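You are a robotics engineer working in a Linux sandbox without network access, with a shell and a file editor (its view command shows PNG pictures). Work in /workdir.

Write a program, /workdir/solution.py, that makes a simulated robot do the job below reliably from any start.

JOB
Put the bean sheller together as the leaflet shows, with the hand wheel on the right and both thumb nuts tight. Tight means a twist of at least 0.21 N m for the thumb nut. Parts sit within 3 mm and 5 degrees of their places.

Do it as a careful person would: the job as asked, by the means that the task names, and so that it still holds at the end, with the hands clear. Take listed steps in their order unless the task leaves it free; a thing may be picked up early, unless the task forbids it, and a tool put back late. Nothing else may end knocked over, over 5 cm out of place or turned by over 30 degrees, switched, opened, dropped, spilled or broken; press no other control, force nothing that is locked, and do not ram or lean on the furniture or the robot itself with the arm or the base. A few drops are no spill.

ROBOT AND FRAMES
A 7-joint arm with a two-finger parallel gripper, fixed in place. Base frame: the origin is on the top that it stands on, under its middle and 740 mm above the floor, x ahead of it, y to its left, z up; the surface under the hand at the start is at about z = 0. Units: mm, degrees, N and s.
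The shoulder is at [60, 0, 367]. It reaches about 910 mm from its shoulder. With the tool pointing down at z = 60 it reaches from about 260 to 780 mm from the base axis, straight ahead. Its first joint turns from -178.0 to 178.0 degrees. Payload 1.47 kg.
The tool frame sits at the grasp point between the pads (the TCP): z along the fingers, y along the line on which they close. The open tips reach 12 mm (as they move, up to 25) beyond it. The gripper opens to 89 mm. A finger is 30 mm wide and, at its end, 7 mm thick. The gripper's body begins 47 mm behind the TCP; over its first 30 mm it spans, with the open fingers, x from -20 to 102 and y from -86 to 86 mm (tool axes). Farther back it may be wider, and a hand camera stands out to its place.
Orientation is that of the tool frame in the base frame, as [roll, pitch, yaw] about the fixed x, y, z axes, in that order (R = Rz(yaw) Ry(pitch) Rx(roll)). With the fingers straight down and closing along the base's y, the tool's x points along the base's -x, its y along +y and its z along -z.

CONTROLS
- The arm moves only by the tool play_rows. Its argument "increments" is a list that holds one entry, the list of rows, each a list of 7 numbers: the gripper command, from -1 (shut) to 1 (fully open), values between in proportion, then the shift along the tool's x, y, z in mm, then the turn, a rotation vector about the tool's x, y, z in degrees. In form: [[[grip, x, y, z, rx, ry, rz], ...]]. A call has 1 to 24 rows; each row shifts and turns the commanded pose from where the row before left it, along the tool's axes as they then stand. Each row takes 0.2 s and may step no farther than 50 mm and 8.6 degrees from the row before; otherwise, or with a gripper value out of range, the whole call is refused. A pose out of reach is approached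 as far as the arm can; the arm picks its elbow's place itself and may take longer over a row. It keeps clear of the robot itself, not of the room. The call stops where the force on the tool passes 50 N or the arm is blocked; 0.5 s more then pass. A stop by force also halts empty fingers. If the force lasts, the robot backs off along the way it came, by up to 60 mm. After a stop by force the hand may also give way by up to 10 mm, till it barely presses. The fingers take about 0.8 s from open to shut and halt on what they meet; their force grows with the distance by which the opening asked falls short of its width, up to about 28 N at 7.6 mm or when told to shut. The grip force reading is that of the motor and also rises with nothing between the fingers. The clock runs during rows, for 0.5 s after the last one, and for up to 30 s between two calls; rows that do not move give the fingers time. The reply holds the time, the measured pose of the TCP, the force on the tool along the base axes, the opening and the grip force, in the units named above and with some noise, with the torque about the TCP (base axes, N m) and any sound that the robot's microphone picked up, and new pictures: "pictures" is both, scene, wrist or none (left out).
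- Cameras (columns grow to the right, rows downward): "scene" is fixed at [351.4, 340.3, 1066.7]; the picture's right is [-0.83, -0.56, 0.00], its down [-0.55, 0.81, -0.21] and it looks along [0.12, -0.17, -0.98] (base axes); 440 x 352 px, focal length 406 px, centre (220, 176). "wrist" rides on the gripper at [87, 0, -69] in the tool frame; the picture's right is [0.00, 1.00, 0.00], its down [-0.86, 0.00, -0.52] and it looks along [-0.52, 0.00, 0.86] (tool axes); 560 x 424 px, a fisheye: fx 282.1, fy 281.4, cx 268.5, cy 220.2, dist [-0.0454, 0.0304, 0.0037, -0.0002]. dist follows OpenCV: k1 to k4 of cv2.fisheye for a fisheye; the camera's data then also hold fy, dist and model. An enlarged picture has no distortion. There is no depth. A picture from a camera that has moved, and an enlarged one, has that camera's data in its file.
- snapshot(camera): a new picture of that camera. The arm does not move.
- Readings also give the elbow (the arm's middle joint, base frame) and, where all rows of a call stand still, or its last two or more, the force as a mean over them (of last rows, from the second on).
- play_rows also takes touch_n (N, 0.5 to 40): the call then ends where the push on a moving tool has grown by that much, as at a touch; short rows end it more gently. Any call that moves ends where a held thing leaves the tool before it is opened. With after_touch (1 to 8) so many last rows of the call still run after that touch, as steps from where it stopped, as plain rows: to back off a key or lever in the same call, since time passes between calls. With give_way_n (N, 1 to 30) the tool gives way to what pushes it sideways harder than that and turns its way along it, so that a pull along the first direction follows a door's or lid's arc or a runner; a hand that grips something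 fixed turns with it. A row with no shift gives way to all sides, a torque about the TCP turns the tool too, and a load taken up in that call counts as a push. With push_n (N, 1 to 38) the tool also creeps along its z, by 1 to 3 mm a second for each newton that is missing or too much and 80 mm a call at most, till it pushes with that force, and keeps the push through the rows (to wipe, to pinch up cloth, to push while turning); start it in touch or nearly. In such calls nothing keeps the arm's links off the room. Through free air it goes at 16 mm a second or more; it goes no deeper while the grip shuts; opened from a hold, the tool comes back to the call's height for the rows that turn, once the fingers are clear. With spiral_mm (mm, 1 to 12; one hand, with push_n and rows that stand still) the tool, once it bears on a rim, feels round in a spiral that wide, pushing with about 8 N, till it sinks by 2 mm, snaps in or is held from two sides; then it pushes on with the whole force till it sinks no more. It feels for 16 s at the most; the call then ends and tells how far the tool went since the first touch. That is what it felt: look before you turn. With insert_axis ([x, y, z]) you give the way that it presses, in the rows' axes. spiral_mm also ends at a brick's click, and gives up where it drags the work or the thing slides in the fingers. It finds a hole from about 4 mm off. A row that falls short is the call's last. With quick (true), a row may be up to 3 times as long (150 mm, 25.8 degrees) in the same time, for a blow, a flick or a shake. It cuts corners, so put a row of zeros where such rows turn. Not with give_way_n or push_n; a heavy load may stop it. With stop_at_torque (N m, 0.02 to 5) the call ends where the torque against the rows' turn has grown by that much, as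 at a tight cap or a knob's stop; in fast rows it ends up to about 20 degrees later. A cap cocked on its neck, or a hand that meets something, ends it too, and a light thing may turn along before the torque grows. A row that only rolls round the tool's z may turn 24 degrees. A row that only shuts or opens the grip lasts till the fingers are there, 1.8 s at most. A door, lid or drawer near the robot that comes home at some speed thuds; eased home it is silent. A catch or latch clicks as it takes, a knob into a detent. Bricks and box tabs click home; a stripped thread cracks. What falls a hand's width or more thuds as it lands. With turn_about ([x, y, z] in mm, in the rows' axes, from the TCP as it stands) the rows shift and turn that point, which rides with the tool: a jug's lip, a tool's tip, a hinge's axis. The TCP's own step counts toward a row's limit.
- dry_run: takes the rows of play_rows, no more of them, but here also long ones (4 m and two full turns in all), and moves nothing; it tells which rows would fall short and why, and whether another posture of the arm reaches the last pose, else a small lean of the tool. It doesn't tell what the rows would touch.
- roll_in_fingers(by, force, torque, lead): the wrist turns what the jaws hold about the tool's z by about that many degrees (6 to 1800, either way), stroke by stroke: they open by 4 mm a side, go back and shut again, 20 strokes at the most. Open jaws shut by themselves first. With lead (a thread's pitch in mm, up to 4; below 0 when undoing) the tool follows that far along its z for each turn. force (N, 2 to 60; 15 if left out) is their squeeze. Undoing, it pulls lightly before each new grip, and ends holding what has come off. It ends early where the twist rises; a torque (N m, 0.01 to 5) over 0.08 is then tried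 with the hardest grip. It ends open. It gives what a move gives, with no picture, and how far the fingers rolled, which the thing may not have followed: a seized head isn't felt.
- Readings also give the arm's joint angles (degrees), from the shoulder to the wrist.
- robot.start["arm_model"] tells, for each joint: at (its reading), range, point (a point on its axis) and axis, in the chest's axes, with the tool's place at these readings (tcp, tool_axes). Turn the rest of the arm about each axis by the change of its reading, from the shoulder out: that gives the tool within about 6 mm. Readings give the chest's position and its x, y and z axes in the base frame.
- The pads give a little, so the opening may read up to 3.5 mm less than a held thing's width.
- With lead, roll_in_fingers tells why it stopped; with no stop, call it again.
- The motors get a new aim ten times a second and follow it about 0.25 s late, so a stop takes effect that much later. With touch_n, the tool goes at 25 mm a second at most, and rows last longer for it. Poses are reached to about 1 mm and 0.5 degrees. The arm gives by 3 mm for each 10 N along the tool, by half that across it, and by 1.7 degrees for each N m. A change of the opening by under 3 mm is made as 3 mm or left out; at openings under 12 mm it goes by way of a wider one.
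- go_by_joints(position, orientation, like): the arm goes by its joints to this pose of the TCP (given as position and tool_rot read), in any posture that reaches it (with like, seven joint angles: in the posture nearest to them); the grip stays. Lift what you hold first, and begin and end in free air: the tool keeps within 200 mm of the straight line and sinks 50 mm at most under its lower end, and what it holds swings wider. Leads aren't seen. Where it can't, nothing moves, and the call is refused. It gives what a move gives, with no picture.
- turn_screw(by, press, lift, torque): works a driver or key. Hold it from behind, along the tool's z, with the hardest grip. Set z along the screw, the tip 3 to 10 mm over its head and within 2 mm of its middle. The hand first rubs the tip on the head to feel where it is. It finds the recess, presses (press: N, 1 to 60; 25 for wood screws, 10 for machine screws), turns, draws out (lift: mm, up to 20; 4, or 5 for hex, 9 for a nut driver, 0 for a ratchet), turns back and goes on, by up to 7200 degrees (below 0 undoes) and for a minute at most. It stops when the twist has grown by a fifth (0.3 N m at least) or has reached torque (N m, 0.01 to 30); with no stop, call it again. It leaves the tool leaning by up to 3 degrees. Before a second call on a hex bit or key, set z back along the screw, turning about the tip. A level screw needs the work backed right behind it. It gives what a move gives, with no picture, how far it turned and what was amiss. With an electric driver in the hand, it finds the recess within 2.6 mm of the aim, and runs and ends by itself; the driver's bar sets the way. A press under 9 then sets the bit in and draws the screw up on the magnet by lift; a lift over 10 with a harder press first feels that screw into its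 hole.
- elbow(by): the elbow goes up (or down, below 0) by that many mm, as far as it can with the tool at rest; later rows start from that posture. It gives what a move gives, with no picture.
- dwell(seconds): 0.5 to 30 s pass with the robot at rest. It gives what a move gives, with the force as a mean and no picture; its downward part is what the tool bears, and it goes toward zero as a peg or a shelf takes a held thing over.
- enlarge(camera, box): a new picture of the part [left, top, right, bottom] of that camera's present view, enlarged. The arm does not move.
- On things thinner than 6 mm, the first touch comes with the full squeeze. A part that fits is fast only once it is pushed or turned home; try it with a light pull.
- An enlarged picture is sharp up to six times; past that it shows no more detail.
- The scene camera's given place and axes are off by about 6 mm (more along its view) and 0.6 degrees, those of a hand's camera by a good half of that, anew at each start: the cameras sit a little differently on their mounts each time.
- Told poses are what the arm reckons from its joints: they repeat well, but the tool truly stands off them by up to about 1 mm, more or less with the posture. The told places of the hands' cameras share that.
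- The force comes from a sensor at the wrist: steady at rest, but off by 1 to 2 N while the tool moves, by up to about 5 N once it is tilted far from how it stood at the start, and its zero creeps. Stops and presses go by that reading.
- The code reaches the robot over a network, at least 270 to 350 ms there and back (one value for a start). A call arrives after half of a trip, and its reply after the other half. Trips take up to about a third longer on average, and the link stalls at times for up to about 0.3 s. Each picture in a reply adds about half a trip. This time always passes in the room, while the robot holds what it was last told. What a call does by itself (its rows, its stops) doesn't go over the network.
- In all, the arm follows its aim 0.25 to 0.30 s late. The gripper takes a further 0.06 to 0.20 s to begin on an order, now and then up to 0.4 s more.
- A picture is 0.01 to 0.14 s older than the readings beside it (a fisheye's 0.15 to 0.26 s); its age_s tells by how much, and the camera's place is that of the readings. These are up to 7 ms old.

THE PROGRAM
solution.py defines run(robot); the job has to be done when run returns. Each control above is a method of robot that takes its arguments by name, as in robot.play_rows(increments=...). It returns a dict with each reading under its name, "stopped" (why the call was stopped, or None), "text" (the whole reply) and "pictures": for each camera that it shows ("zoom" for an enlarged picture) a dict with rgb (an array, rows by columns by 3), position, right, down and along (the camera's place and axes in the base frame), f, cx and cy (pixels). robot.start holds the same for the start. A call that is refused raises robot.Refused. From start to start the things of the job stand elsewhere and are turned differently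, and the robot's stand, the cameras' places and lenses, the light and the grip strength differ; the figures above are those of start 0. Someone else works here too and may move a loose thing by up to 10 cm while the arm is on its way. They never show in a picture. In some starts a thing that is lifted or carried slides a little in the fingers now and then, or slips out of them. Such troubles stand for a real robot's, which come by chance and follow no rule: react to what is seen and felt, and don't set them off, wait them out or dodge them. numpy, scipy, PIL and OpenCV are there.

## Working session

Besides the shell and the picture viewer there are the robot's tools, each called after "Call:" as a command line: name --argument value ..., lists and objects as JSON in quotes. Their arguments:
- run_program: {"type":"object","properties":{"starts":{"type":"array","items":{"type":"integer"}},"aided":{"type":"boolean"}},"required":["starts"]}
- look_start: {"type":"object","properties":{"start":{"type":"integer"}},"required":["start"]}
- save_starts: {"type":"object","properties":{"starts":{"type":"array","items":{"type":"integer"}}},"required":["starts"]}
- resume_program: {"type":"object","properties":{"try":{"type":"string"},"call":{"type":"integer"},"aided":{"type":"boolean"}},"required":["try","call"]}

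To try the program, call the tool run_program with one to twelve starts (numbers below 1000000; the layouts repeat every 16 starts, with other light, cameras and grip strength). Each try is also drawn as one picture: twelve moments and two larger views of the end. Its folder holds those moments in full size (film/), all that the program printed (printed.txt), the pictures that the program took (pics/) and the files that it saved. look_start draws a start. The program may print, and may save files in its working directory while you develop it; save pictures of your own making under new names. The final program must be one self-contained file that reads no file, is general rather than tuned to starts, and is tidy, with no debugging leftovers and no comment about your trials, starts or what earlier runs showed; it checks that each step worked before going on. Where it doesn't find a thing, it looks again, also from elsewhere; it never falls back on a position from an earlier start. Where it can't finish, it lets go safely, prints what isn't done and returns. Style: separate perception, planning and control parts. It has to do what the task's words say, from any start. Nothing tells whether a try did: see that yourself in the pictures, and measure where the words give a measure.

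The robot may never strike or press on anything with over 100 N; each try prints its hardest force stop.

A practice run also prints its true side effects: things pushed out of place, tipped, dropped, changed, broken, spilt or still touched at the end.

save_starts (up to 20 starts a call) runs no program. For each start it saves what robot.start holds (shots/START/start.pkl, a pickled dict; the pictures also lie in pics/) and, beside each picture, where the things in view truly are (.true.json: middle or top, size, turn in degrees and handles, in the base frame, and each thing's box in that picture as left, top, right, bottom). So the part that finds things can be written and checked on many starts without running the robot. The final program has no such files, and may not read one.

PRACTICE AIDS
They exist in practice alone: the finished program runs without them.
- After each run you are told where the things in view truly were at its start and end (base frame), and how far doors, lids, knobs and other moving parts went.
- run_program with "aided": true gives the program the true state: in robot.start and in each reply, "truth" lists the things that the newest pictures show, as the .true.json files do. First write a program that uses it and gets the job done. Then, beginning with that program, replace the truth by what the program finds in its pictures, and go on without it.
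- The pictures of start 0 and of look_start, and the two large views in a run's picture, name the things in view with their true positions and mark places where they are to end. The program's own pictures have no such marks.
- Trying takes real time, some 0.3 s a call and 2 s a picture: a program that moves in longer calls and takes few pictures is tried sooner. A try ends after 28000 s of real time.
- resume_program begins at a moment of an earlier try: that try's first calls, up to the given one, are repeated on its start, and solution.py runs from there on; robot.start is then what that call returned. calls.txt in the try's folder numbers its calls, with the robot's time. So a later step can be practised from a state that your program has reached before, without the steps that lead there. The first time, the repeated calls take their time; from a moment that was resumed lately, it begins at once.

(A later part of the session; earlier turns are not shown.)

```bash
cd /workdir && ls -la . src dev && wc -l src/* dev/* && cat build.py lib.py
```

```text
.:
total 116
drwxr-xr-x  9 agent agent 4096 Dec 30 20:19 .
drwxr-xr-x 22 root  root  4096 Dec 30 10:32 ..
-rw-r--r--  1 agent agent  147 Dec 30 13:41 build.py
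drwxr-xr-x  2 agent agent 4096 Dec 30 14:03 dev
-rw-r--r--  1 agent agent 4943 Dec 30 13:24 dimfit.py
-rw-r--r--  1 agent agent 5399 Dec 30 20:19 dimfit2.py
-rw-r--r--  1 agent agent  805 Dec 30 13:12 k0.py
-rw-r--r--  1 agent agent 1364 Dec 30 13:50 lib.py
-rw-r--r--  1 agent agent    0 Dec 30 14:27 log.txt
-rw-r--r--  1 agent agent  719 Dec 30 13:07 lst.py
-rw-r--r--  1 agent agent  916 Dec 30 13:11 mont.py
-rw-r--r--  1 agent agent  831 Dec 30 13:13 o0.py
-rw-r--r--  1 agent agent 1069 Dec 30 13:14 o1.py
-rw-r--r--  1 agent agent 1021 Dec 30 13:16 o2.py
-rw-r--r--  1 agent agent  844 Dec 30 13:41 o3.py
drwxr-xr-x  2 agent agent 4096 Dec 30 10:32 pics
-rw-r--r--  1 agent agent  143 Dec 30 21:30 q.py
drwxr-xr-x 46 agent agent 4096 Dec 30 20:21 runs
drwxr-xr-x 22 agent agent 4096 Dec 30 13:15 shots
-rw-r--r--  1 agent agent 1379 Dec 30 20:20 solution.py
drwxr-xr-x  2 agent agent 4096 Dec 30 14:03 src
drwxr-xr-x  3 agent agent 4096 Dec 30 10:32 start0
-rw-r--r--  1 agent agent  549 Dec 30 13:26 t1.py
-rw-r--r--  1 agent agent 1072 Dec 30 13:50 t2.py
-rw-r--r--  1 agent agent  657 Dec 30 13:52 t3.py
-rw-r--r--  1 agent agent 2110 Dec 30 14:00 t4.py
-rw-r--r--  1 agent agent 1860 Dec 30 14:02 t5.py
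drwxr-xr-x  2 agent agent 4096 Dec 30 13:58 v

dev:
total 60
drwxr-xr-x 2 agent agent 4096 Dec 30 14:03 .
drwxr-xr-x 9 agent agent 4096 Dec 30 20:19 ..
-rw-r--r-- 1 agent agent 4576 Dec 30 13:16 base.py
-rw-r--r-- 1 agent agent 2170 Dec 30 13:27 ctl0.py
-rw-r--r-- 1 agent agent 1128 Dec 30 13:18 e1.py
-rw-r--r-- 1 agent agent 1247 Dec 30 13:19 e2.py
-rw-r--r-- 1 agent agent 1001 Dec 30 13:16 e3.py
-rw-r--r-- 1 agent agent  869 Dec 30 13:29 e4.py
-rw-r--r-- 1 agent agent 1342 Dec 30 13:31 e5.py
-rw-r--r-- 1 agent agent 1452 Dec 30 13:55 e6.py
-rw-r--r-- 1 agent agent  627 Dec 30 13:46 e7.py
-rw-r--r-- 1 agent agent 7743 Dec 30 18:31 job0.py
-rw-r--r-- 1 agent agent 3241 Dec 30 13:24 models0.py

src:
total 80
drwxr-xr-x 2 agent agent  4096 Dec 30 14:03 .
drwxr-xr-x 9 agent agent  4096 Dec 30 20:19 ..
-rw-r--r-- 1 agent agent  6469 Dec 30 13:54 00_head.py
-rw-r--r-- 1 agent agent  5317 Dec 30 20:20 10_shapes.py
-rw-r--r-- 1 agent agent  6172 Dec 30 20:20 15_parts.py
-rw-r--r-- 1 agent agent 10070 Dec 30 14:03 20_vision.py
-rw-r--r-- 1 agent agent  5171 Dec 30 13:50 22_fit.py
-rw-r--r-- 1 agent agent  4213 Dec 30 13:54 40_kin.py
-rw-r--r-- 1 agent agent 11556 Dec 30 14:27 42_plan.py
-rw-r--r-- 1 agent agent  7285 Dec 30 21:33 50_arm.py
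  167 src/00_head.py
  110 src/10_shapes.py
  154 src/15_parts.py
  201 src/20_vision.py
  110 src/22_fit.py
   79 src/40_kin.py
  248 src/42_plan.py
  160 src/50_arm.py
   85 dev/base.py
   33 dev/ctl0.py
   35 dev/e1.py
   30 dev/e2.py
   21 dev/e3.py
   23 dev/e4.py
   31 dev/e5.py
   35 dev/e6.py
   13 dev/e7.py
  119 dev/job0.py
   41 dev/models0.py
 1695 total
import sys,glob
files=sorted(glob.glob('src/*.py'))
extra=sys.argv[1:]
open('solution.py','w').write(''.join(open(f).read() for f in files+extra))
import glob,pickle,sys,time
for _f in sorted(glob.glob('/workdir/src/*.py')): exec(compile(open(_f).read(),_f,'exec'))
np.set_printoptions(suppress=True,precision=2,linewidth=170)
def load(pat): return pickle.load(open(glob.glob(f'/workdir/runs/{pat}/shots.pkl')[0],'rb'))
def save(name,rgb): cv2.imwrite(f'/workdir/v/{name}.png',np.ascontiguousarray(np.clip(rgb,0,255).astype(np.uint8)[...,::-1]))
def grid(ims,cols):
    h=max(i.shape[0] for i in ims);w=max(i.shape[1] for i in ims)
    W=np.zeros((h*((len(ims)+cols-1)//cols),w*cols,3),np.uint8)
    for k,i in enumerate(ims): W[k//cols*h:k//cols*h+i.shape[0],k%cols*w:k%cols*w+i.shape[1]]=np.clip(i,0,255)
    return W
def P(x,y,yaw,z=0): return shift(x,y,z)@turn(Z,yaw)
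def PT(t,z=0): return P(t['centre'][0],t['centre'][1],t['yaw'],z)
def overlay(v,bodies,k=1.0,gamma=.8,col=(255,0,0),others=()):
    im=cv2.resize((255*(v.rgb/255)**gamma).astype(np.uint8),None,fx=k,fy=k,interpolation=cv2.INTER_CUBIC)
    for sh,T in bodies:
        L=outline(sh,T,v,[b for b in bodies if b[1] is not T]+list(others),spacing=4/k)
        for u in (v.project(carry(T,L.points))+.5)*k-.5: cv2.circle(im,tuple(np.round(u*8).astype(int)),6,col,-1,cv2.LINE_AA,3)
    return im
def truth_of(S):
    out={}
    for p in S:
        for t in p.get('truth') or []: out[(t['name'],tuple(t['centre']))]=t
    return list(out.values())
```

```bash
cd /workdir && cat src/00_head.py src/10_shapes.py src/15_parts.py
```

```text
"""Assemble the bean sheller.

The file has five parts: geometry, the parts' shapes, perception, planning and
control; the job itself comes last. Units are mm, degrees and N, and a pose is
a 4 x 4 matrix in the base frame unless a name says otherwise.
"""
import itertools
from dataclasses import dataclass, field, replace
from functools import cached_property, lru_cache

import cv2
import numpy as np
from scipy.spatial import ConvexHull
from scipy.spatial.transform import Rotation


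# --------------------------------------------------------------------------
# Geometry
# --------------------------------------------------------------------------

X, Y, Z = np.eye(3)


def pose(position=(0, 0, 0), rotation=None):
    matrix = np.eye(4)
    matrix[:3, 3] = position
    if rotation is not None:
        matrix[:3, :3] = rotation
    return matrix


def shift(x=0.0, y=0.0, z=0.0):
    return pose((x, y, z))


def turn(axis, degrees):
    """The pose that turns about a unit axis through the origin."""
    return pose(rotation=cv2.Rodrigues(np.radians(degrees) * np.asarray(axis, float))[0])


def twist(vector):
    """The pose for a small shift (mm) and rotation vector (radians)."""
    return pose(vector[:3], cv2.Rodrigues(np.array(vector[3:], float))[0])


def inverse(matrix):
    return pose(-matrix[:3, :3].T @ matrix[:3, 3], matrix[:3, :3].T)


def carry(matrix, points):
    return np.asarray(points, float) @ matrix[:3, :3].T + matrix[:3, 3]


def unit(vectors):
    return vectors / np.maximum(np.linalg.norm(vectors, axis=-1, keepdims=True), 1e-9)


def rotation_vector(matrix):
    return Rotation.from_matrix(matrix[:3, :3]).as_rotvec()


def angle_between(a, b):
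    return float(np.degrees(np.arccos(np.clip(unit(a) @ unit(b), -1, 1))))


def heading(vector):
    return float(np.degrees(np.arctan2(vector[1], vector[0])))


def wrap(degrees):
    return (degrees + 180) % 360 - 180


def blend(start, end, share):
    """The pose that lies the given share of the way from start to end."""
    swing = rotation_vector(inverse(start) @ end) * share
    return pose(start[:3, 3] + (end[:3, 3] - start[:3, 3]) * share,
                start[:3, :3] @ cv2.Rodrigues(swing)[0])


def box(x, y, z):
    return np.array(list(itertools.product(x, y, z)), float)


def prism(x, outline):
    """An outline in the y-z plane drawn out along x."""
    return np.array([(a, b, c) for a in x for b, c in outline], float)


def lathe(profile, axis, sides=32):
    """A round body about the x or z axis from (place along the axis, radius) pairs."""
    angles = np.arange(sides) * 2 * np.pi / sides
    points = np.array([(radius * np.cos(a), radius * np.sin(a), along)
                       for along, radius in profile for a in angles])
    return points[:, [2, 0, 1]] if axis == "x" else points


def circle(centre, radius):
    return lathe([(0, radius)], "z", 20) + centre


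def surface_points(pieces, spacing):
    """Points strewn over the faces of convex pieces, their corners among them."""
    points = []
    for corners in pieces:
        for triangle in corners[ConvexHull(corners).simplices]:
            count = int(np.linalg.norm(triangle - np.roll(triangle, 1, 0), axis=1).max() / spacing) + 1
            shares = np.array([(i, j, count - i - j) for i in range(count + 1) for j in range(count + 1 - i)])
            points.append(shares @ triangle / count)
    points = np.vstack(points)
    _, distinct = np.unique(np.round(points / spacing).astype(int), axis=0, return_index=True)
    return np.vstack([points[distinct]] + list(pieces))


class Shape:
    """A union of convex pieces, each of one colour, with lines drawn on it."""

    def __init__(self, pieces, marks=()):
        self.pieces = [corners for _, corners in pieces]
        self.colours = [colour for colour, _ in pieces]
        self.corners = np.vstack(self.pieces + list(marks))
        self.low, self.high = self.corners.min(0), self.corners.max(0)
        self.middle = (self.low + self.high) / 2
        self.radius = float(np.linalg.norm(self.corners - self.middle, axis=1).max())
        planes, self.first_plane, edges, normals, base = [], [], [], [], 0
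        for corners in self.pieces:
            hull = ConvexHull(corners)
            self.first_plane.append(len(planes))
            _, distinct = np.unique(hull.equations.round(4) + 0.0, axis=0, return_index=True)
            planes.extend(hull.equations[distinct])
            for face, neighbours in enumerate(hull.neighbors):
                for corner, other in enumerate(neighbours):
                    sides = hull.equations[[face, other], :3]
                    if face < other and sides[0] @ sides[1] < 0.9999:
                        edges.append(base + np.delete(hull.simplices[face], corner))
                        normals.append(sides)
            base += len(corners)
        self.drawn = np.arange(len(edges) + sum(map(len, marks))) >= len(edges)
        for loop in marks:
            edges.extend(base + np.array([i, (i + 1) % len(loop)]) for i in range(len(loop)))
            normals.extend([(Z, Z)] * len(loop))
            base += len(loop)
        self.planes, self.edges, self.edge_normals = map(np.array, (planes, edges, normals))
        self.sharp = np.einsum("ij,ij->i", *self.edge_normals.transpose(1, 0, 2)) < 0.8

    @cached_property
    def skin(self):
        return surface_points(self.pieces, 6)

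    def lowest(self, place):
        return float(carry(place, self.corners)[:, 2].min())

    def cast(self, origin, rays):
        """How far along each ray the shape is met (inf for a miss), and the normal there."""
        slope = rays @ self.planes[:, :3].T
        height = self.planes[:, :3] @ origin + self.planes[:, 3]
        reach = -height / np.where(np.abs(slope) < 1e-12, 1e-12, slope)
        entries = np.where(slope < 0, reach, -np.inf)
        enter = np.maximum.reduceat(entries, self.first_plane, axis=1)
        leave = np.minimum.reduceat(np.where(slope < 0, np.inf, reach), self.first_plane, axis=1)
        depth = np.where((enter < leave) & (enter > 0), enter, np.inf).min(1)
        return depth, self.planes[np.abs(entries - np.nan_to_num(depth, posinf=0)[:, None]).argmin(1), :3]

    def distance(self, points):
        """A lower bound of each point's distance from the shape; below 0 inside."""
        heights = points @ self.planes[:, :3].T + self.planes[:, 3]
        return np.maximum.reduceat(heights, self.first_plane, axis=1).min(1)


# --------------------------------------------------------------------------
# The shapes of the parts and of the robot
# --------------------------------------------------------------------------

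# In the frame's own axes x runs along the rollers to the hand wheel, y to the back.
BASE_TOP, SOCKET_FLOOR, SLOT_FLOOR, POST_TOP, NUT_FLOOR, STUD_TOP = 13.1, 14.0, 43.8, 101.2, 113.0, 125.0
POST_X, SLOT_Y, STUD_Y, SOCKET_Y = 60.5, 10.2, 30.0, -30.1
BEARING_HEIGHT, SHAFT_HEIGHT = 28.0, 19.0
GUARD_TOP, GUARD_HOLE_Y = 13.7, 17.1


def frame_shape():
    pieces = [("green", box((-95, 95), (-60, 60), (0, BASE_TOP)))]
    for side in (-1, 1):
        x = (side * POST_X - 4.9, side * POST_X + 4.9)
        pieces.append(("green", box(x, (SLOT_Y - 25.1, SLOT_Y + 25.1), (BASE_TOP, SLOT_FLOOR))))
        for way in (-1, 1):
            post = [(12.5, SLOT_FLOOR), (25.1, SLOT_FLOOR), (25.1, POST_TOP), (14.5, POST_TOP), (12.5, POST_TOP - 3)]
            pieces.append(("green", prism(x, [(SLOT_Y + way * y, z) for y, z in post])))
        stud = lathe([(POST_TOP, 3), (STUD_TOP - 1, 3), (STUD_TOP, 2)], "z", 12)
        pieces.append(("steel", stud + (side * POST_X, STUD_Y, 0)))
        pieces.append(("green", box((side * 29, side * 34), (SOCKET_Y - 17, SOCKET_Y + 17), (BASE_TOP, 26.6))))
        pieces.append(("green", box((-29, 29), (SOCKET_Y + side * 12, SOCKET_Y + side * 17), (BASE_TOP, 26.6))))
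    label = box((-89.9, -43.3), (-52.3, -36.2), (BASE_TOP,))[[0, 1, 3, 2]]
    return Shape(pieces, [label])


def bearing_shape():
    pieces = []
    for x, wide, foot in (((-9.55, -5.6), 17.1, 12.5), ((5.6, 9.55), 17.1, 12.5), ((-5.6, 5.6), 12.05, 11.7)):
        pieces.append(("brass", prism(x, [(-foot, 0), (foot, 0), (wide, 14), (-wide, 14)])))
        for way in (-1, 1):
            ear = [(5.5, 14), (wide, 14), (wide, BEARING_HEIGHT), (7, BEARING_HEIGHT), (5.5, BEARING_HEIGHT - 2)]
            pieces.append(("brass", prism(x, [(way * y, z) for y, z in ear])))
    return Shape(pieces)


def roller_shape(colour, wheel):
    pieces = [("steel", lathe([(-72, 5), (74 if wheel else 72, 5)], "x", 12)),
              (colour, lathe([(-50, 11.6), (-48, 13.55), (48, 13.55), (50, 11.6)], "x", 24))]
    if wheel:
        pieces.append(("black", lathe([(74, 29.5), (76.4, 31.9), (85.6, 31.9), (88, 29.5)], "x")))
    return Shape(pieces)


def chute_shape():
    pieces = [box((-28, 28), (-11.1, 11.1), (0, 13.6)), box((-19.7, 19.7), (-6.1, 6.1), (13.6, 58)),
              box((-30.1, 30.1), (-22.1, 22.1), (58, 61))]
    pieces += [box((side * 26.2, side * 30.1), (-22.1, 22.1), (61, 73)) for side in (-1, 1)]
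    return Shape([("grey", piece) for piece in pieces])


def guard_shape():
    pieces = [box((-72, 72), (-27.5, 27.5), (7, GUARD_TOP)), box((-27.6, 27.6), (-9.6, 4.6), (GUARD_TOP, 36))]
    pieces += [box((side * 50.8, side * 70), (-26, 26), (0, 7)) for side in (-1, 1)]
    holes = [circle((side * POST_X, GUARD_HOLE_Y, GUARD_TOP), 3.7) for side in (-1, 1)]
    return Shape([("green", piece) for piece in pieces], holes)


def nut_shape():
    return Shape([("black", lathe([(5.8, 13.95), (18, 13.95)], "z")), ("black", lathe([(0, 8), (5.8, 8)], "z", 20))],
                 [circle((0, 0, 18), 3.4)])


def rest_shape():
    pieces = [box((-70, 70), (-62, 62), (0, 4))]
    for side in (-1, 1):
        x = (side * 53, side * 63)
        pieces.append(box(x, (-54, 54), (4, 31)))
        pieces += [box(x, (y - 3, y + 3), (31, 39)) for y in (-45.5, -26.5, 26.5, 45.5)]
    return Shape([("brown", piece) for piece in pieces])


def leaflet_shape():
    return Shape([("white", prism((-210, 210), [(-96.5, 2), (-94, 0), (57, 263), (54.5, 265)])),
                  ("white", box((-210, 210), (-96.5, 96.5), (0, 3)))])


def tip_reach(opening):
    """How far the finger tips stand beyond the TCP; the linkage swings them forward as they close."""
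    return float(np.sqrt(54.7 ** 2 - (opening / 2 - 7.5) ** 2) - 29.2)


def finger_pieces(opening):
    half, tip = opening / 2, tip_reach(opening)
    link = [(half + 6, tip - 42), (half + 16, tip - 38), (half + 36, tip - 58), (min(half + 52, 87), tip - 70),
            (min(half + 52, 87), tip - 82), (50, -92), (12, -47)]
    pieces = []
    for side in (-1, 1):
        pieces += [box((-15.5, 15.5), (side * half, side * (half + 7)), (tip - 42, tip)),
                   box((-8.5, 8.5), (side * (half + 7), side * (half + 13.5)), (tip - 45, tip - 9)),
                   prism((-15, 15), [(side * y, z) for y, z in link])]
    return pieces


@lru_cache(maxsize=None)
def hand_shape(opening):
    return Shape([("black", piece) for piece in finger_pieces(opening) + [HAND_BODY]])


HAND_BODY = np.vstack([box((-22, 22), (-51, 51), (-47,)), box((-37, 37), (-51, 51), (-130, -150))])
HAND_FITTINGS = [box((-59, -30), (-19, 19), (-122, -82)), box((72, 114), (-20, 20), (-106, -62)),
                 np.vstack([box((30,), (-8, 8), (-136, -112)), box((80,), (-8, 8), (-106, -84))]),
                 lathe([(-290, 48), (-150, 48)], "z", 12)]
STAND = Shape([("black", box((-139, 139), (-137, 214), (68, 101))),
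               ("grey", lathe([(0, 125), (68, 125)], "z", 16)),
               ("black", lathe([(101, 48), (1100, 48)], "z", 12) + (-100, 165, 0))])
ARM_BASE = Shape([("white", lathe([(101, 68), (430, 68)], "z", 16) + (60, 0, 0))])


# --------------------------------------------------------------------------
# The parts: how they lie, how they can be held and where they belong
# --------------------------------------------------------------------------

@dataclass(eq=False)
class Grip:
    """The tool's pose in a part's frame. Only a grip that `fits` serves to build the part in."""
    tool: np.ndarray
    width: float
    cost: float
    fits: bool

    @property
    def opening(self):
        return self.width + 14


def grips_about(centre, closing, width, depths, leans=(-60, -45, -30, -20, -10, 0, 10, 20, 30, 45, 60), cost=0.0, fits=True):
    """Grips that close along one axis, from above or leaning, with the tips this far past the centre."""
    down = unit(closing * closing[2] - Z) if abs(closing[2]) < 0.99 else X
    upright = pose(rotation=np.array([np.cross(closing, down), closing, down]).T)
    return [Grip(pose(centre) @ upright @ turn(Y, lean) @ turn(Z, flip) @ shift(z=depth - tip_reach(width)),
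                 width, cost + 0.6 * rank, fits)
            for rank, depth in enumerate(depths) for lean in leans for flip in (0, 180)]


def grips_round(centre, closing, width, depths=(4, -1)):
    """Grips from all round one axis, to stand a fallen part up."""
    return grips_about(centre, closing, width, depths, range(-180, 180, 15), cost=1.5, fits=False)


@dataclass(eq=False)
class Kind:
    name: str
    shape: Shape
    colour: str
    grips: list = field(default_factory=list)
    alike: list = field(default_factory=lambda: [np.eye(4)])
    fallen: list = field(default_factory=list)
    upright: np.ndarray = field(default_factory=lambda: np.eye(4))

    def lying(self, attitude):
        """The pose on the table, with its middle over the origin, for a rotation of the shape."""
        middle = carry(attitude, self.shape.middle)
        return shift(-middle[0], -middle[1], -self.shape.lowest(attitude)) @ attitude


def roller_kind(name, colour, wheel):
    grips = []
    for roll, x in itertools.product((0, -20, 20, -40, 40), (18, 0, -18)):
        off_balance = abs(x - 18 * wheel) / 18
        grips += grips_about((x, 0, 0), turn(X, roll)[:3, 1], 27.1, (7, 2), cost=1.5 * off_balance)
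    ends = (0,) if wheel else (0, 180)
    alike = [turn(X, roll) @ turn(Z, end) for end in ends for roll in (0, -20, 20, -40, 40)]
    return Kind(name, roller_shape(colour, wheel), colour, grips, alike, upright=turn(Y, -8.4 * wheel))


END_FOR_END = [np.eye(4), turn(Z, 180)]
FRAME = Kind("frame", frame_shape(), "green")
REST = Kind("roller rest", rest_shape(), "brown", alike=END_FOR_END)
LEAFLET = Kind("leaflet", leaflet_shape(), "white")
BEARING = Kind("bearing", bearing_shape(), "brass",
               grips_about((0, 0, 20), X, 19.1, (4, 0)) + grips_round((0, 0, 15), X, 19.1)
               + grips_round((0, 0, 17), Y, 34.2),
               END_FOR_END, [turn(Y, 90), turn(X, 90), turn(X, 180)])
DRIVE_ROLLER = roller_kind("drive roller", "black", wheel=True)
PRESSURE_ROLLER = roller_kind("pressure roller", "cream", wheel=False)
CHUTE = Kind("chute", chute_shape(), "grey",
             grips_about((0, 0, 66), X, 60.2, (7,)) + grips_round((0, 0, 64), X, 60.2)
             + grips_round((0, 0, 34), X, 39.4) + grips_round((0, 0, 34), Y, 12.2),
             END_FOR_END, [turn(X, 79.3), turn(Y, 87.9), turn(X, 180)])
GUARD = Kind("guard", guard_shape(), "green",
             grips_about((0, -2.5, 27), Y, 13.9, (9, 3, -1))
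             + grips_about((0, -2.5, 27), X, 55.8, (9, 3, -1), cost=0.5))
NUT = Kind("thumb nut", nut_shape(), "black",
           [replace(grip, fits=grip.fits and abs(grip.tool[2, 2]) > 0.999)
            for yaw in range(0, 180, 30)
            for grip in grips_about((0, 0, 12), turn(Z, yaw)[:3, 0], 27.9, (5, -1), range(-135, 136, 15))],
           [turn(Z, yaw) for yaw in range(0, 360, 30)], [turn(X, 180), turn(X, 90)])


@dataclass(eq=False)
class Seat:
    """Where a part belongs in the frame, how far above that it enters, and how high it is let go."""
    name: str
    kind: Kind
    place: np.ndarray
    entry: float
    release: float = 0.0


def bearing_seats(name, floor):
    return [Seat(f"{side} {name} bearing", BEARING, shift(x, SLOT_Y, floor), POST_TOP - floor, POST_TOP - floor - 19)
            for side, x in (("left", -POST_X), ("right", POST_X))]


def roller_seat(kind, floor):
    return Seat(kind.name, kind, shift(0, SLOT_Y, floor + SHAFT_HEIGHT), 23.0)


UPPER_FLOOR = SLOT_FLOOR + BEARING_HEIGHT
SEATS = [*bearing_seats("lower", SLOT_FLOOR), roller_seat(DRIVE_ROLLER, SLOT_FLOOR),
         *bearing_seats("upper", UPPER_FLOOR), roller_seat(PRESSURE_ROLLER, UPPER_FLOOR),
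         Seat("chute", CHUTE, shift(0, SOCKET_Y, SOCKET_FLOOR), 13.0),
         Seat("guard", GUARD, shift(0, STUD_Y - GUARD_HOLE_Y, POST_TOP), STUD_TOP - POST_TOP),
         *[Seat(f"{side} thumb nut", NUT, shift(x, STUD_Y, NUT_FLOOR), STUD_TOP - NUT_FLOOR)
           for side, x in (("left", -POST_X), ("right", POST_X))]]


@dataclass(eq=False)
class Thing:
    kind: Kind
    place: np.ndarray

    @property
    def middle(self):
        return carry(self.place, self.kind.shape.middle)

    @property
    def body(self):
        return self.kind.shape, self.place


@dataclass
class World:
    """What is known of the table: loose things, built-in parts, other clutter and the walls."""
    things: list = field(default_factory=list)
    built: dict = field(default_factory=dict)
    clutter: list = field(default_factory=list)
    table_edges: list = field(default_factory=list)
    walls: list = field(default_factory=list)

    def of_kind(self, kind):
        return [thing for thing in self.things if thing.kind is kind]

    @property
    def frame(self):
        return self.of_kind(FRAME)[0]

    def built_bodies(self):
        return [(seat.kind.shape, self.frame.place @ place) for seat, place in self.built.items()]

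    def bodies(self, without=None):
        return [thing.body for thing in self.things if thing is not without] + self.built_bodies()


@dataclass
class Load:
    """A part in the fingers, with its pose in the tool's frame."""
    kind: Kind
    place: np.ndarray
    grip: Grip
```

```bash
cd /workdir && cat src/20_vision.py src/22_fit.py
```

```text
# --------------------------------------------------------------------------
# Perception: pictures and edge fitting
# --------------------------------------------------------------------------

class Camera:
    """A camera's lens and told pose; `mount` corrects the latter."""

    def __init__(self, picture, mount=None):
        axes = np.array([picture["right"], picture["down"], picture["along"]], float).T
        self.told = pose(picture["position"], Rotation.from_matrix(axes).as_matrix())
        self.mount = np.eye(4) if mount is None else mount
        self.focal = np.array([picture["f"], picture.get("fy", picture["f"])], float)
        self.centre = np.array([picture["cx"], picture["cy"]], float) - 0.5
        self.fisheye = picture["dist"] if picture.get("model") == "fisheye" else None
        self.size = np.array(picture["rgb"].shape[1::-1])

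    @property
    def camera(self):
        return self.told @ self.mount

    def _bend(self, angle):
        return angle * (1 + sum(k * angle ** (2 * i + 2) for i, k in enumerate(self.fisheye)))

    def project(self, points):
        local = carry(inverse(self.camera), points)
        if self.fisheye is None:
            flat = local[..., :2] / np.maximum(local[..., 2:], 1e-3)
        else:
            off_axis = np.maximum(np.linalg.norm(local[..., :2], axis=-1, keepdims=True), 1e-9)
            flat = local[..., :2] / off_axis * self._bend(np.arctan2(off_axis, local[..., 2:]))
        return flat * self.focal + self.centre

    def rays(self, pixels):
        flat = (np.asarray(pixels, float) - self.centre) / self.focal
        if self.fisheye is None:
            local = unit(np.concatenate([flat, np.ones_like(flat[..., :1])], -1))
        else:
            angles = np.linspace(0, 1.6, 400)
            angle = np.interp(np.linalg.norm(flat, axis=-1, keepdims=True), self._bend(angles), angles)
            local = np.concatenate([unit(flat) * np.sin(angle), np.cos(angle)], -1)
        return local @ self.camera[:3, :3].T

    def on_level(self, pixels, height):
        """Where the pixels' rays meet the level plane at that height."""
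        eye, rays = self.camera[:3, 3], self.rays(pixels)
        return eye + rays * ((height - eye[2]) / np.minimum(rays[..., 2:], -1e-3))

    def shows(self, pixels, border=0):
        return ((pixels >= border) & (pixels <= self.size - 1 - border)).all(-1)

    def pixels_per_mm(self, point):
        return self.focal[0] / np.linalg.norm(point - self.camera[:3, 3])


class View(Camera):
    """A picture with its camera, and the (shape, pose) pairs of the hand that block the view."""

    def __init__(self, picture, mount=None, hidden_by=()):
        super().__init__(picture, mount)
        self.rgb = picture["rgb"]
        self.hidden_by = list(hidden_by)
        self.smooth = cv2.GaussianBlur(self.rgb.astype(np.float32), (0, 0), 0.9)
        self.edge_fields = {}

    def sample(self, pixels, image=None):
        pixels = pixels.astype(np.float32)
        return cv2.remap(self.smooth if image is None else image, pixels[..., 0], pixels[..., 1],
                         cv2.INTER_LINEAR, borderMode=cv2.BORDER_REPLICATE)

    def edge_field(self, slack):
        slack = 1.5 * 1.4 ** max(round(np.log(slack / 1.5) / np.log(1.4)), 0)
        if slack not in self.edge_fields:
            self.edge_fields[slack] = EdgeField(self, slack)
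        return self.edge_fields[slack]


def depth_along(bodies, eye, rays):
    """The nearest hit of each ray on any of the (shape, pose) pairs."""
    depth = np.full(len(rays), np.inf)
    for shape, place in bodies:
        towards = carry(place, shape.middle) - eye
        near = np.linalg.norm(np.cross(rays, towards), axis=1) < shape.radius
        if near.any():
            hits, _ = shape.cast(carry(inverse(place), eye), rays[near] @ place[:3, :3])
            depth[near] = np.minimum(depth[near], hits)
    return depth


@dataclass
class Outline:
    """Points on the edges that a shape should show in a view, in the shape's frame."""
    points: np.ndarray
    tangents: np.ndarray
    contour: np.ndarray
    edge: np.ndarray
    share: np.ndarray


def outline(shape, place, view, others=(), spacing=7.0):
    eye = carry(inverse(place), view.camera[:3, 3])
    start, end = shape.corners[shape.edges[:, 0]], shape.corners[shape.edges[:, 1]]
    facing = np.einsum("ijk,ik->ij", shape.edge_normals, eye - start) > 0
    wanted = (facing[:, 0] != facing[:, 1]) | (facing.all(1) & (shape.sharp | shape.drawn))
    lengths = np.linalg.norm(np.cross(end - start, unit(start - eye)), axis=1) * wanted
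    scale = view.pixels_per_mm(carry(place, shape.middle))
    ends = np.cumsum(lengths)
    marks = np.arange(0.37, ends[-1], max(spacing / scale, ends[-1] / 1500))
    edge = np.searchsorted(ends, marks)
    share = 1 - (ends[edge] - marks) / lengths[edge]
    points = start[edge] + (end - start)[edge] * share[:, None]
    tangents = unit(end - start)[edge]
    keep = view.shows(view.project(carry(place, points)), 4)
    points, tangents, edge, share = points[keep], tangents[keep], edge[keep], share[keep]

    distance = np.linalg.norm(points - eye, axis=1)
    across = unit(np.cross(tangents, points - eye)) * 0.08
    left, left_normal = shape.cast(eye, unit(points + across - eye))
    right, right_normal = shape.cast(eye, unit(points - across - eye))
    with np.errstate(invalid="ignore"):
        step = np.abs(left - right) > 2.0
    crease = np.einsum("ij,ij->i", left_normal, right_normal) < 0.8
    keep = (np.maximum(left, right) > distance - 0.4) & (step | crease | shape.drawn[edge])
    covered = depth_along(list(others) + view.hidden_by, view.camera[:3, 3],
                          unit(points - eye) @ place[:3, :3].T)
    keep &= covered > distance - 0.5
    contour = np.isinf(np.maximum(left, right))
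    return Outline(points[keep], tangents[keep], contour[keep], edge[keep], share[keep])


class EdgeMatch:
    """The picture's edges that lie near an outline, searched across each of its points."""
    KEPT = 3
    LEAST_CONTRAST = 0.011

    def __init__(self, view, lines, place, reach):
        self.view, self.lines = view, lines
        points = carry(place, lines.points)
        self.origin = view.project(points)
        along = unit(view.project(points + 0.1 * lines.tangents @ place[:3, :3].T) - self.origin)
        self.normal = along[:, ::-1] * (1, -1)
        steps = np.arange(-np.ceil(reach) - 2, np.ceil(reach) + 2.1)
        grid = self.origin[:, None] + self.normal[:, None] * steps[:, None]
        profile = sum(view.sample(grid + along[:, None] * slide) for slide in (-3, -1.5, 0, 1.5, 3)) / 5
        slope = np.linalg.norm(profile[:, 2:] - profile[:, :-2], axis=2) / 2
        level = np.linalg.norm(profile[:, 1:-1], axis=2)[:, 1:-1] + 60
        before, here, after = slope[:, :-2], slope[:, 1:-1], slope[:, 2:]
        contrast = np.where((here >= before) & (here > after), here / level, 0)
        offsets = steps[2:-2] + 0.5 * (before - after) / np.minimum(before - 2 * here + after, -1e-6)
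        best = np.argsort(-contrast, axis=1)[:, :self.KEPT]
        self.offsets = np.take_along_axis(offsets, best, 1)
        contrast = np.take_along_axis(contrast, best, 1)
        self.strength = np.where(contrast > self.LEAST_CONTRAST,
                                 np.minimum(contrast / 0.04, 1) * np.sqrt(contrast / (contrast[:, :1] + 1e-9)), 0)

    def residuals(self, place, spread):
        """Each point's miss in pixels and its weight; spread is the miss still expected."""
        moved = np.einsum("ij,ij->i", self.view.project(carry(place, self.lines.points)) - self.origin,
                          self.normal)
        misses = self.offsets - moved[:, None]
        weights = self.strength * np.exp(-0.5 * (misses / spread) ** 2)
        pick = weights.argmax(1)[:, None]
        return np.take_along_axis(misses, pick, 1)[:, 0], np.take_along_axis(weights, pick, 1)[:, 0]

    def gradient(self, place):
        """How each point's pixel moves across its edge per mm that it shifts in the base frame."""
        points = carry(place, self.lines.points)
        here = self.view.project(points)
        return np.stack([np.einsum("ij,ij->i", self.view.project(points + 0.01 * axis) - here, self.normal)
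                         for axis in np.eye(3)], 1) / 0.01


class EdgeField:
    """How well each place of a picture suits an edge of each direction, within `slack` pixels."""
    DIRECTIONS = 8

    def __init__(self, view, slack):
        self.view = view
        self.shrink = min(1.0, 1.5 / slack)
        small = cv2.resize(view.smooth, None, fx=self.shrink, fy=self.shrink, interpolation=cv2.INTER_AREA)
        level = np.linalg.norm(small, axis=2) + 60
        along_x, along_y = (cv2.Sobel(small, -1, *order) / 8 for order in ((1, 0), (0, 1)))
        whole = (along_x ** 2 + along_y ** 2).sum(2) + 1e-6
        maps = []
        for angle in np.arange(self.DIRECTIONS) * np.pi / self.DIRECTIONS:
            power = ((np.cos(angle) * along_x + np.sin(angle) * along_y) ** 2).sum(2)
            contrast = np.sqrt(power) / level
            suits = (contrast ** 2 / (contrast ** 2 + 0.025 ** 2) * (power / whole) ** 3).astype(np.float32)
            maps.append(cv2.GaussianBlur(suits, (0, 0), 0.6 * slack * self.shrink))
        self.maps = np.array(maps)

    def scores(self, lines, places):
        """The mean suit of an outline at each of several poses that differ little."""
        points = np.einsum("pij,nj->pni", places[:, :3, :3], lines.points) + places[:, None, :3, 3]
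        pixels = self.view.project(points)
        middle = len(places) // 2
        along = self.view.project(points[middle] + 0.1 * lines.tangents @ places[middle, :3, :3].T) - pixels[middle]
        direction = np.round(np.arctan2(along[:, 0], -along[:, 1]) / np.pi * self.DIRECTIONS).astype(int)
        cells = np.clip(((pixels + 0.5) * self.shrink).astype(int), 0, np.array(self.maps.shape[:0:-1]) - 1)
        return self.maps[direction % self.DIRECTIONS, cells[..., 1], cells[..., 0]].mean(1)


# --------------------------------------------------------------------------
# Perception: the pose of a known shape
# --------------------------------------------------------------------------

@dataclass
class Leeway:
    """How far a pose may be off, along and about given axes; their z is the normal of its plane of play."""
    shifts: tuple
    turns: tuple
    axes: np.ndarray = field(default_factory=lambda: np.eye(3))

    def stiffness(self):
        both = np.kron(np.eye(2), self.axes)
        return both @ np.diag(np.r_[self.shifts, np.radians(self.turns)] ** -2.0) @ both.T


ON_TABLE = Leeway((5, 5, 0.3), (0.1, 0.1, 5))
ANYHOW = Leeway((5, 5, 5), (3, 3, 3))


@dataclass
class Fit:
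    """A fitted pose, the share of its edges that the pictures bear out, and what they tell of it."""
    place: np.ndarray
    support: float = 0.0
    information: np.ndarray = None


def nudged(place, pivot, step):
    return pose(pivot) @ twist(step) @ pose(-pivot) @ place


def offset_between(start, end, pivot):
    change = end @ inverse(start)
    return np.r_[carry(change, pivot) - pivot, rotation_vector(change)]


def search(shape, place, view, others, reach, swing, axes=np.eye(3)):
    """The pose within reach (mm) and swing (degrees) in a plane whose outline suits the picture best."""
    pivot = carry(place, shape.middle)
    scale = view.pixels_per_mm(pivot)
    while True:
        step = reach / 6
        lines = outline(shape, place, view, others, spacing=max(6, shape.radius * scale / 18))
        if len(lines.points) < 10:
            return place
        count = int(min(np.radians(swing) * 0.7 * shape.radius / step + 0.9, 10))
        turned = np.array([nudged(place, pivot, np.r_[0, 0, 0, axes[:, 2] * np.radians(swing) * i / max(count, 1)])
                           for i in range(-count, count + 1)])
        shifts = box(range(-6, 7), range(-6, 7), (0,)) * step
        places = np.repeat(turned, len(shifts), 0)
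        places[:, :3, 3] += np.tile(shifts @ axes.T, (len(turned), 1))
        place = places[view.edge_field(step * scale).scores(lines, places).argmax()]
        if step < 1 or step * scale < 2:
            return place
        reach, swing = 1.5 * step, 1.5 * swing / max(count, 1)


def refine(shape, start, views, others, leeway, guess=None):
    """Pull a shape's outline on to the edges in the views, against the leeway about the guess."""
    guess = start if guess is None else guess
    place, pivot, stiffness = start, carry(guess, shape.middle), leeway.stiffness()
    for slack in (1.4, 0.7, 0.4):
        matches = []
        for view in views:
            lines, scale = outline(shape, place, view, others), view.pixels_per_mm(pivot)
            if len(lines.points) >= 10:
                matches.append((EdgeMatch(view, lines, place, 1.5 * slack * scale + 2), scale))
        if not matches:
            return Fit(start)
        for _ in range(4):
            information, pull, borne_out = np.zeros((6, 6)), np.zeros(6), []
            for match, scale in matches:
                misses, weights = match.residuals(place, max(0.7 * slack * scale, 1.0))
                borne_out.append(weights)
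                gradient = match.gradient(place)
                rows = np.c_[gradient, np.cross(carry(place, match.lines.points) - pivot, gradient)]
                weights = weights / max(0.2 * scale, 0.7) ** 2 / max(len(weights) / 100, 2)
                information += rows.T @ (rows * weights[:, None])
                pull += rows.T @ (weights * misses)
            pull -= stiffness @ offset_between(guess, place, pivot)
            place = nudged(place, pivot, np.linalg.solve(information + stiffness, pull))
    return Fit(place, float(np.concatenate(borne_out).mean()), information)


def calibrate(shape, place, views):
    """The camera's true seat on the hand, and the pose of a thing on the table seen from several sides."""
    mount = np.eye(4)
    posture_error = np.linalg.inv(Leeway((0.4, 0.4, 0.4), (0.06, 0.06, 0.06)).stiffness())
    for reach in (9, 2):
        pivot = carry(place, shape.middle)
        information, pull = np.zeros((12, 12)), np.zeros(12)
        information[:6, :6] = Leeway((4, 4, 4), (0.4, 0.4, 0.4)).stiffness()
        pull[:6] = -information[:6, :6] @ offset_between(np.eye(4), mount, np.zeros(3))
        information[6:, 6:] = Leeway((20, 20, 0.01), (0.01, 0.01, 20)).stiffness()
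        for view in views:
            view.mount = mount
            fit = refine(shape, search(shape, place, view, (), reach, 2), [view], (), ANYHOW)
            if fit.support < 0.3:
                continue
            weight = np.linalg.inv(np.linalg.inv(fit.information + ANYHOW.stiffness()) + posture_error)
            axes, arm = view.camera[:3, :3], pivot - view.camera[:3, 3]
            rows = np.c_[np.block([[axes, np.cross(axes.T, arm).T], [np.zeros((3, 3)), axes]]), -np.eye(6)]
            information += rows.T @ weight @ rows
            pull -= rows.T @ weight @ offset_between(place, fit.place, pivot)
        step = np.linalg.solve(information, pull)
        mount, place = mount @ twist(step[:6]), nudged(place, pivot, step[6:])
    return mount, place
```

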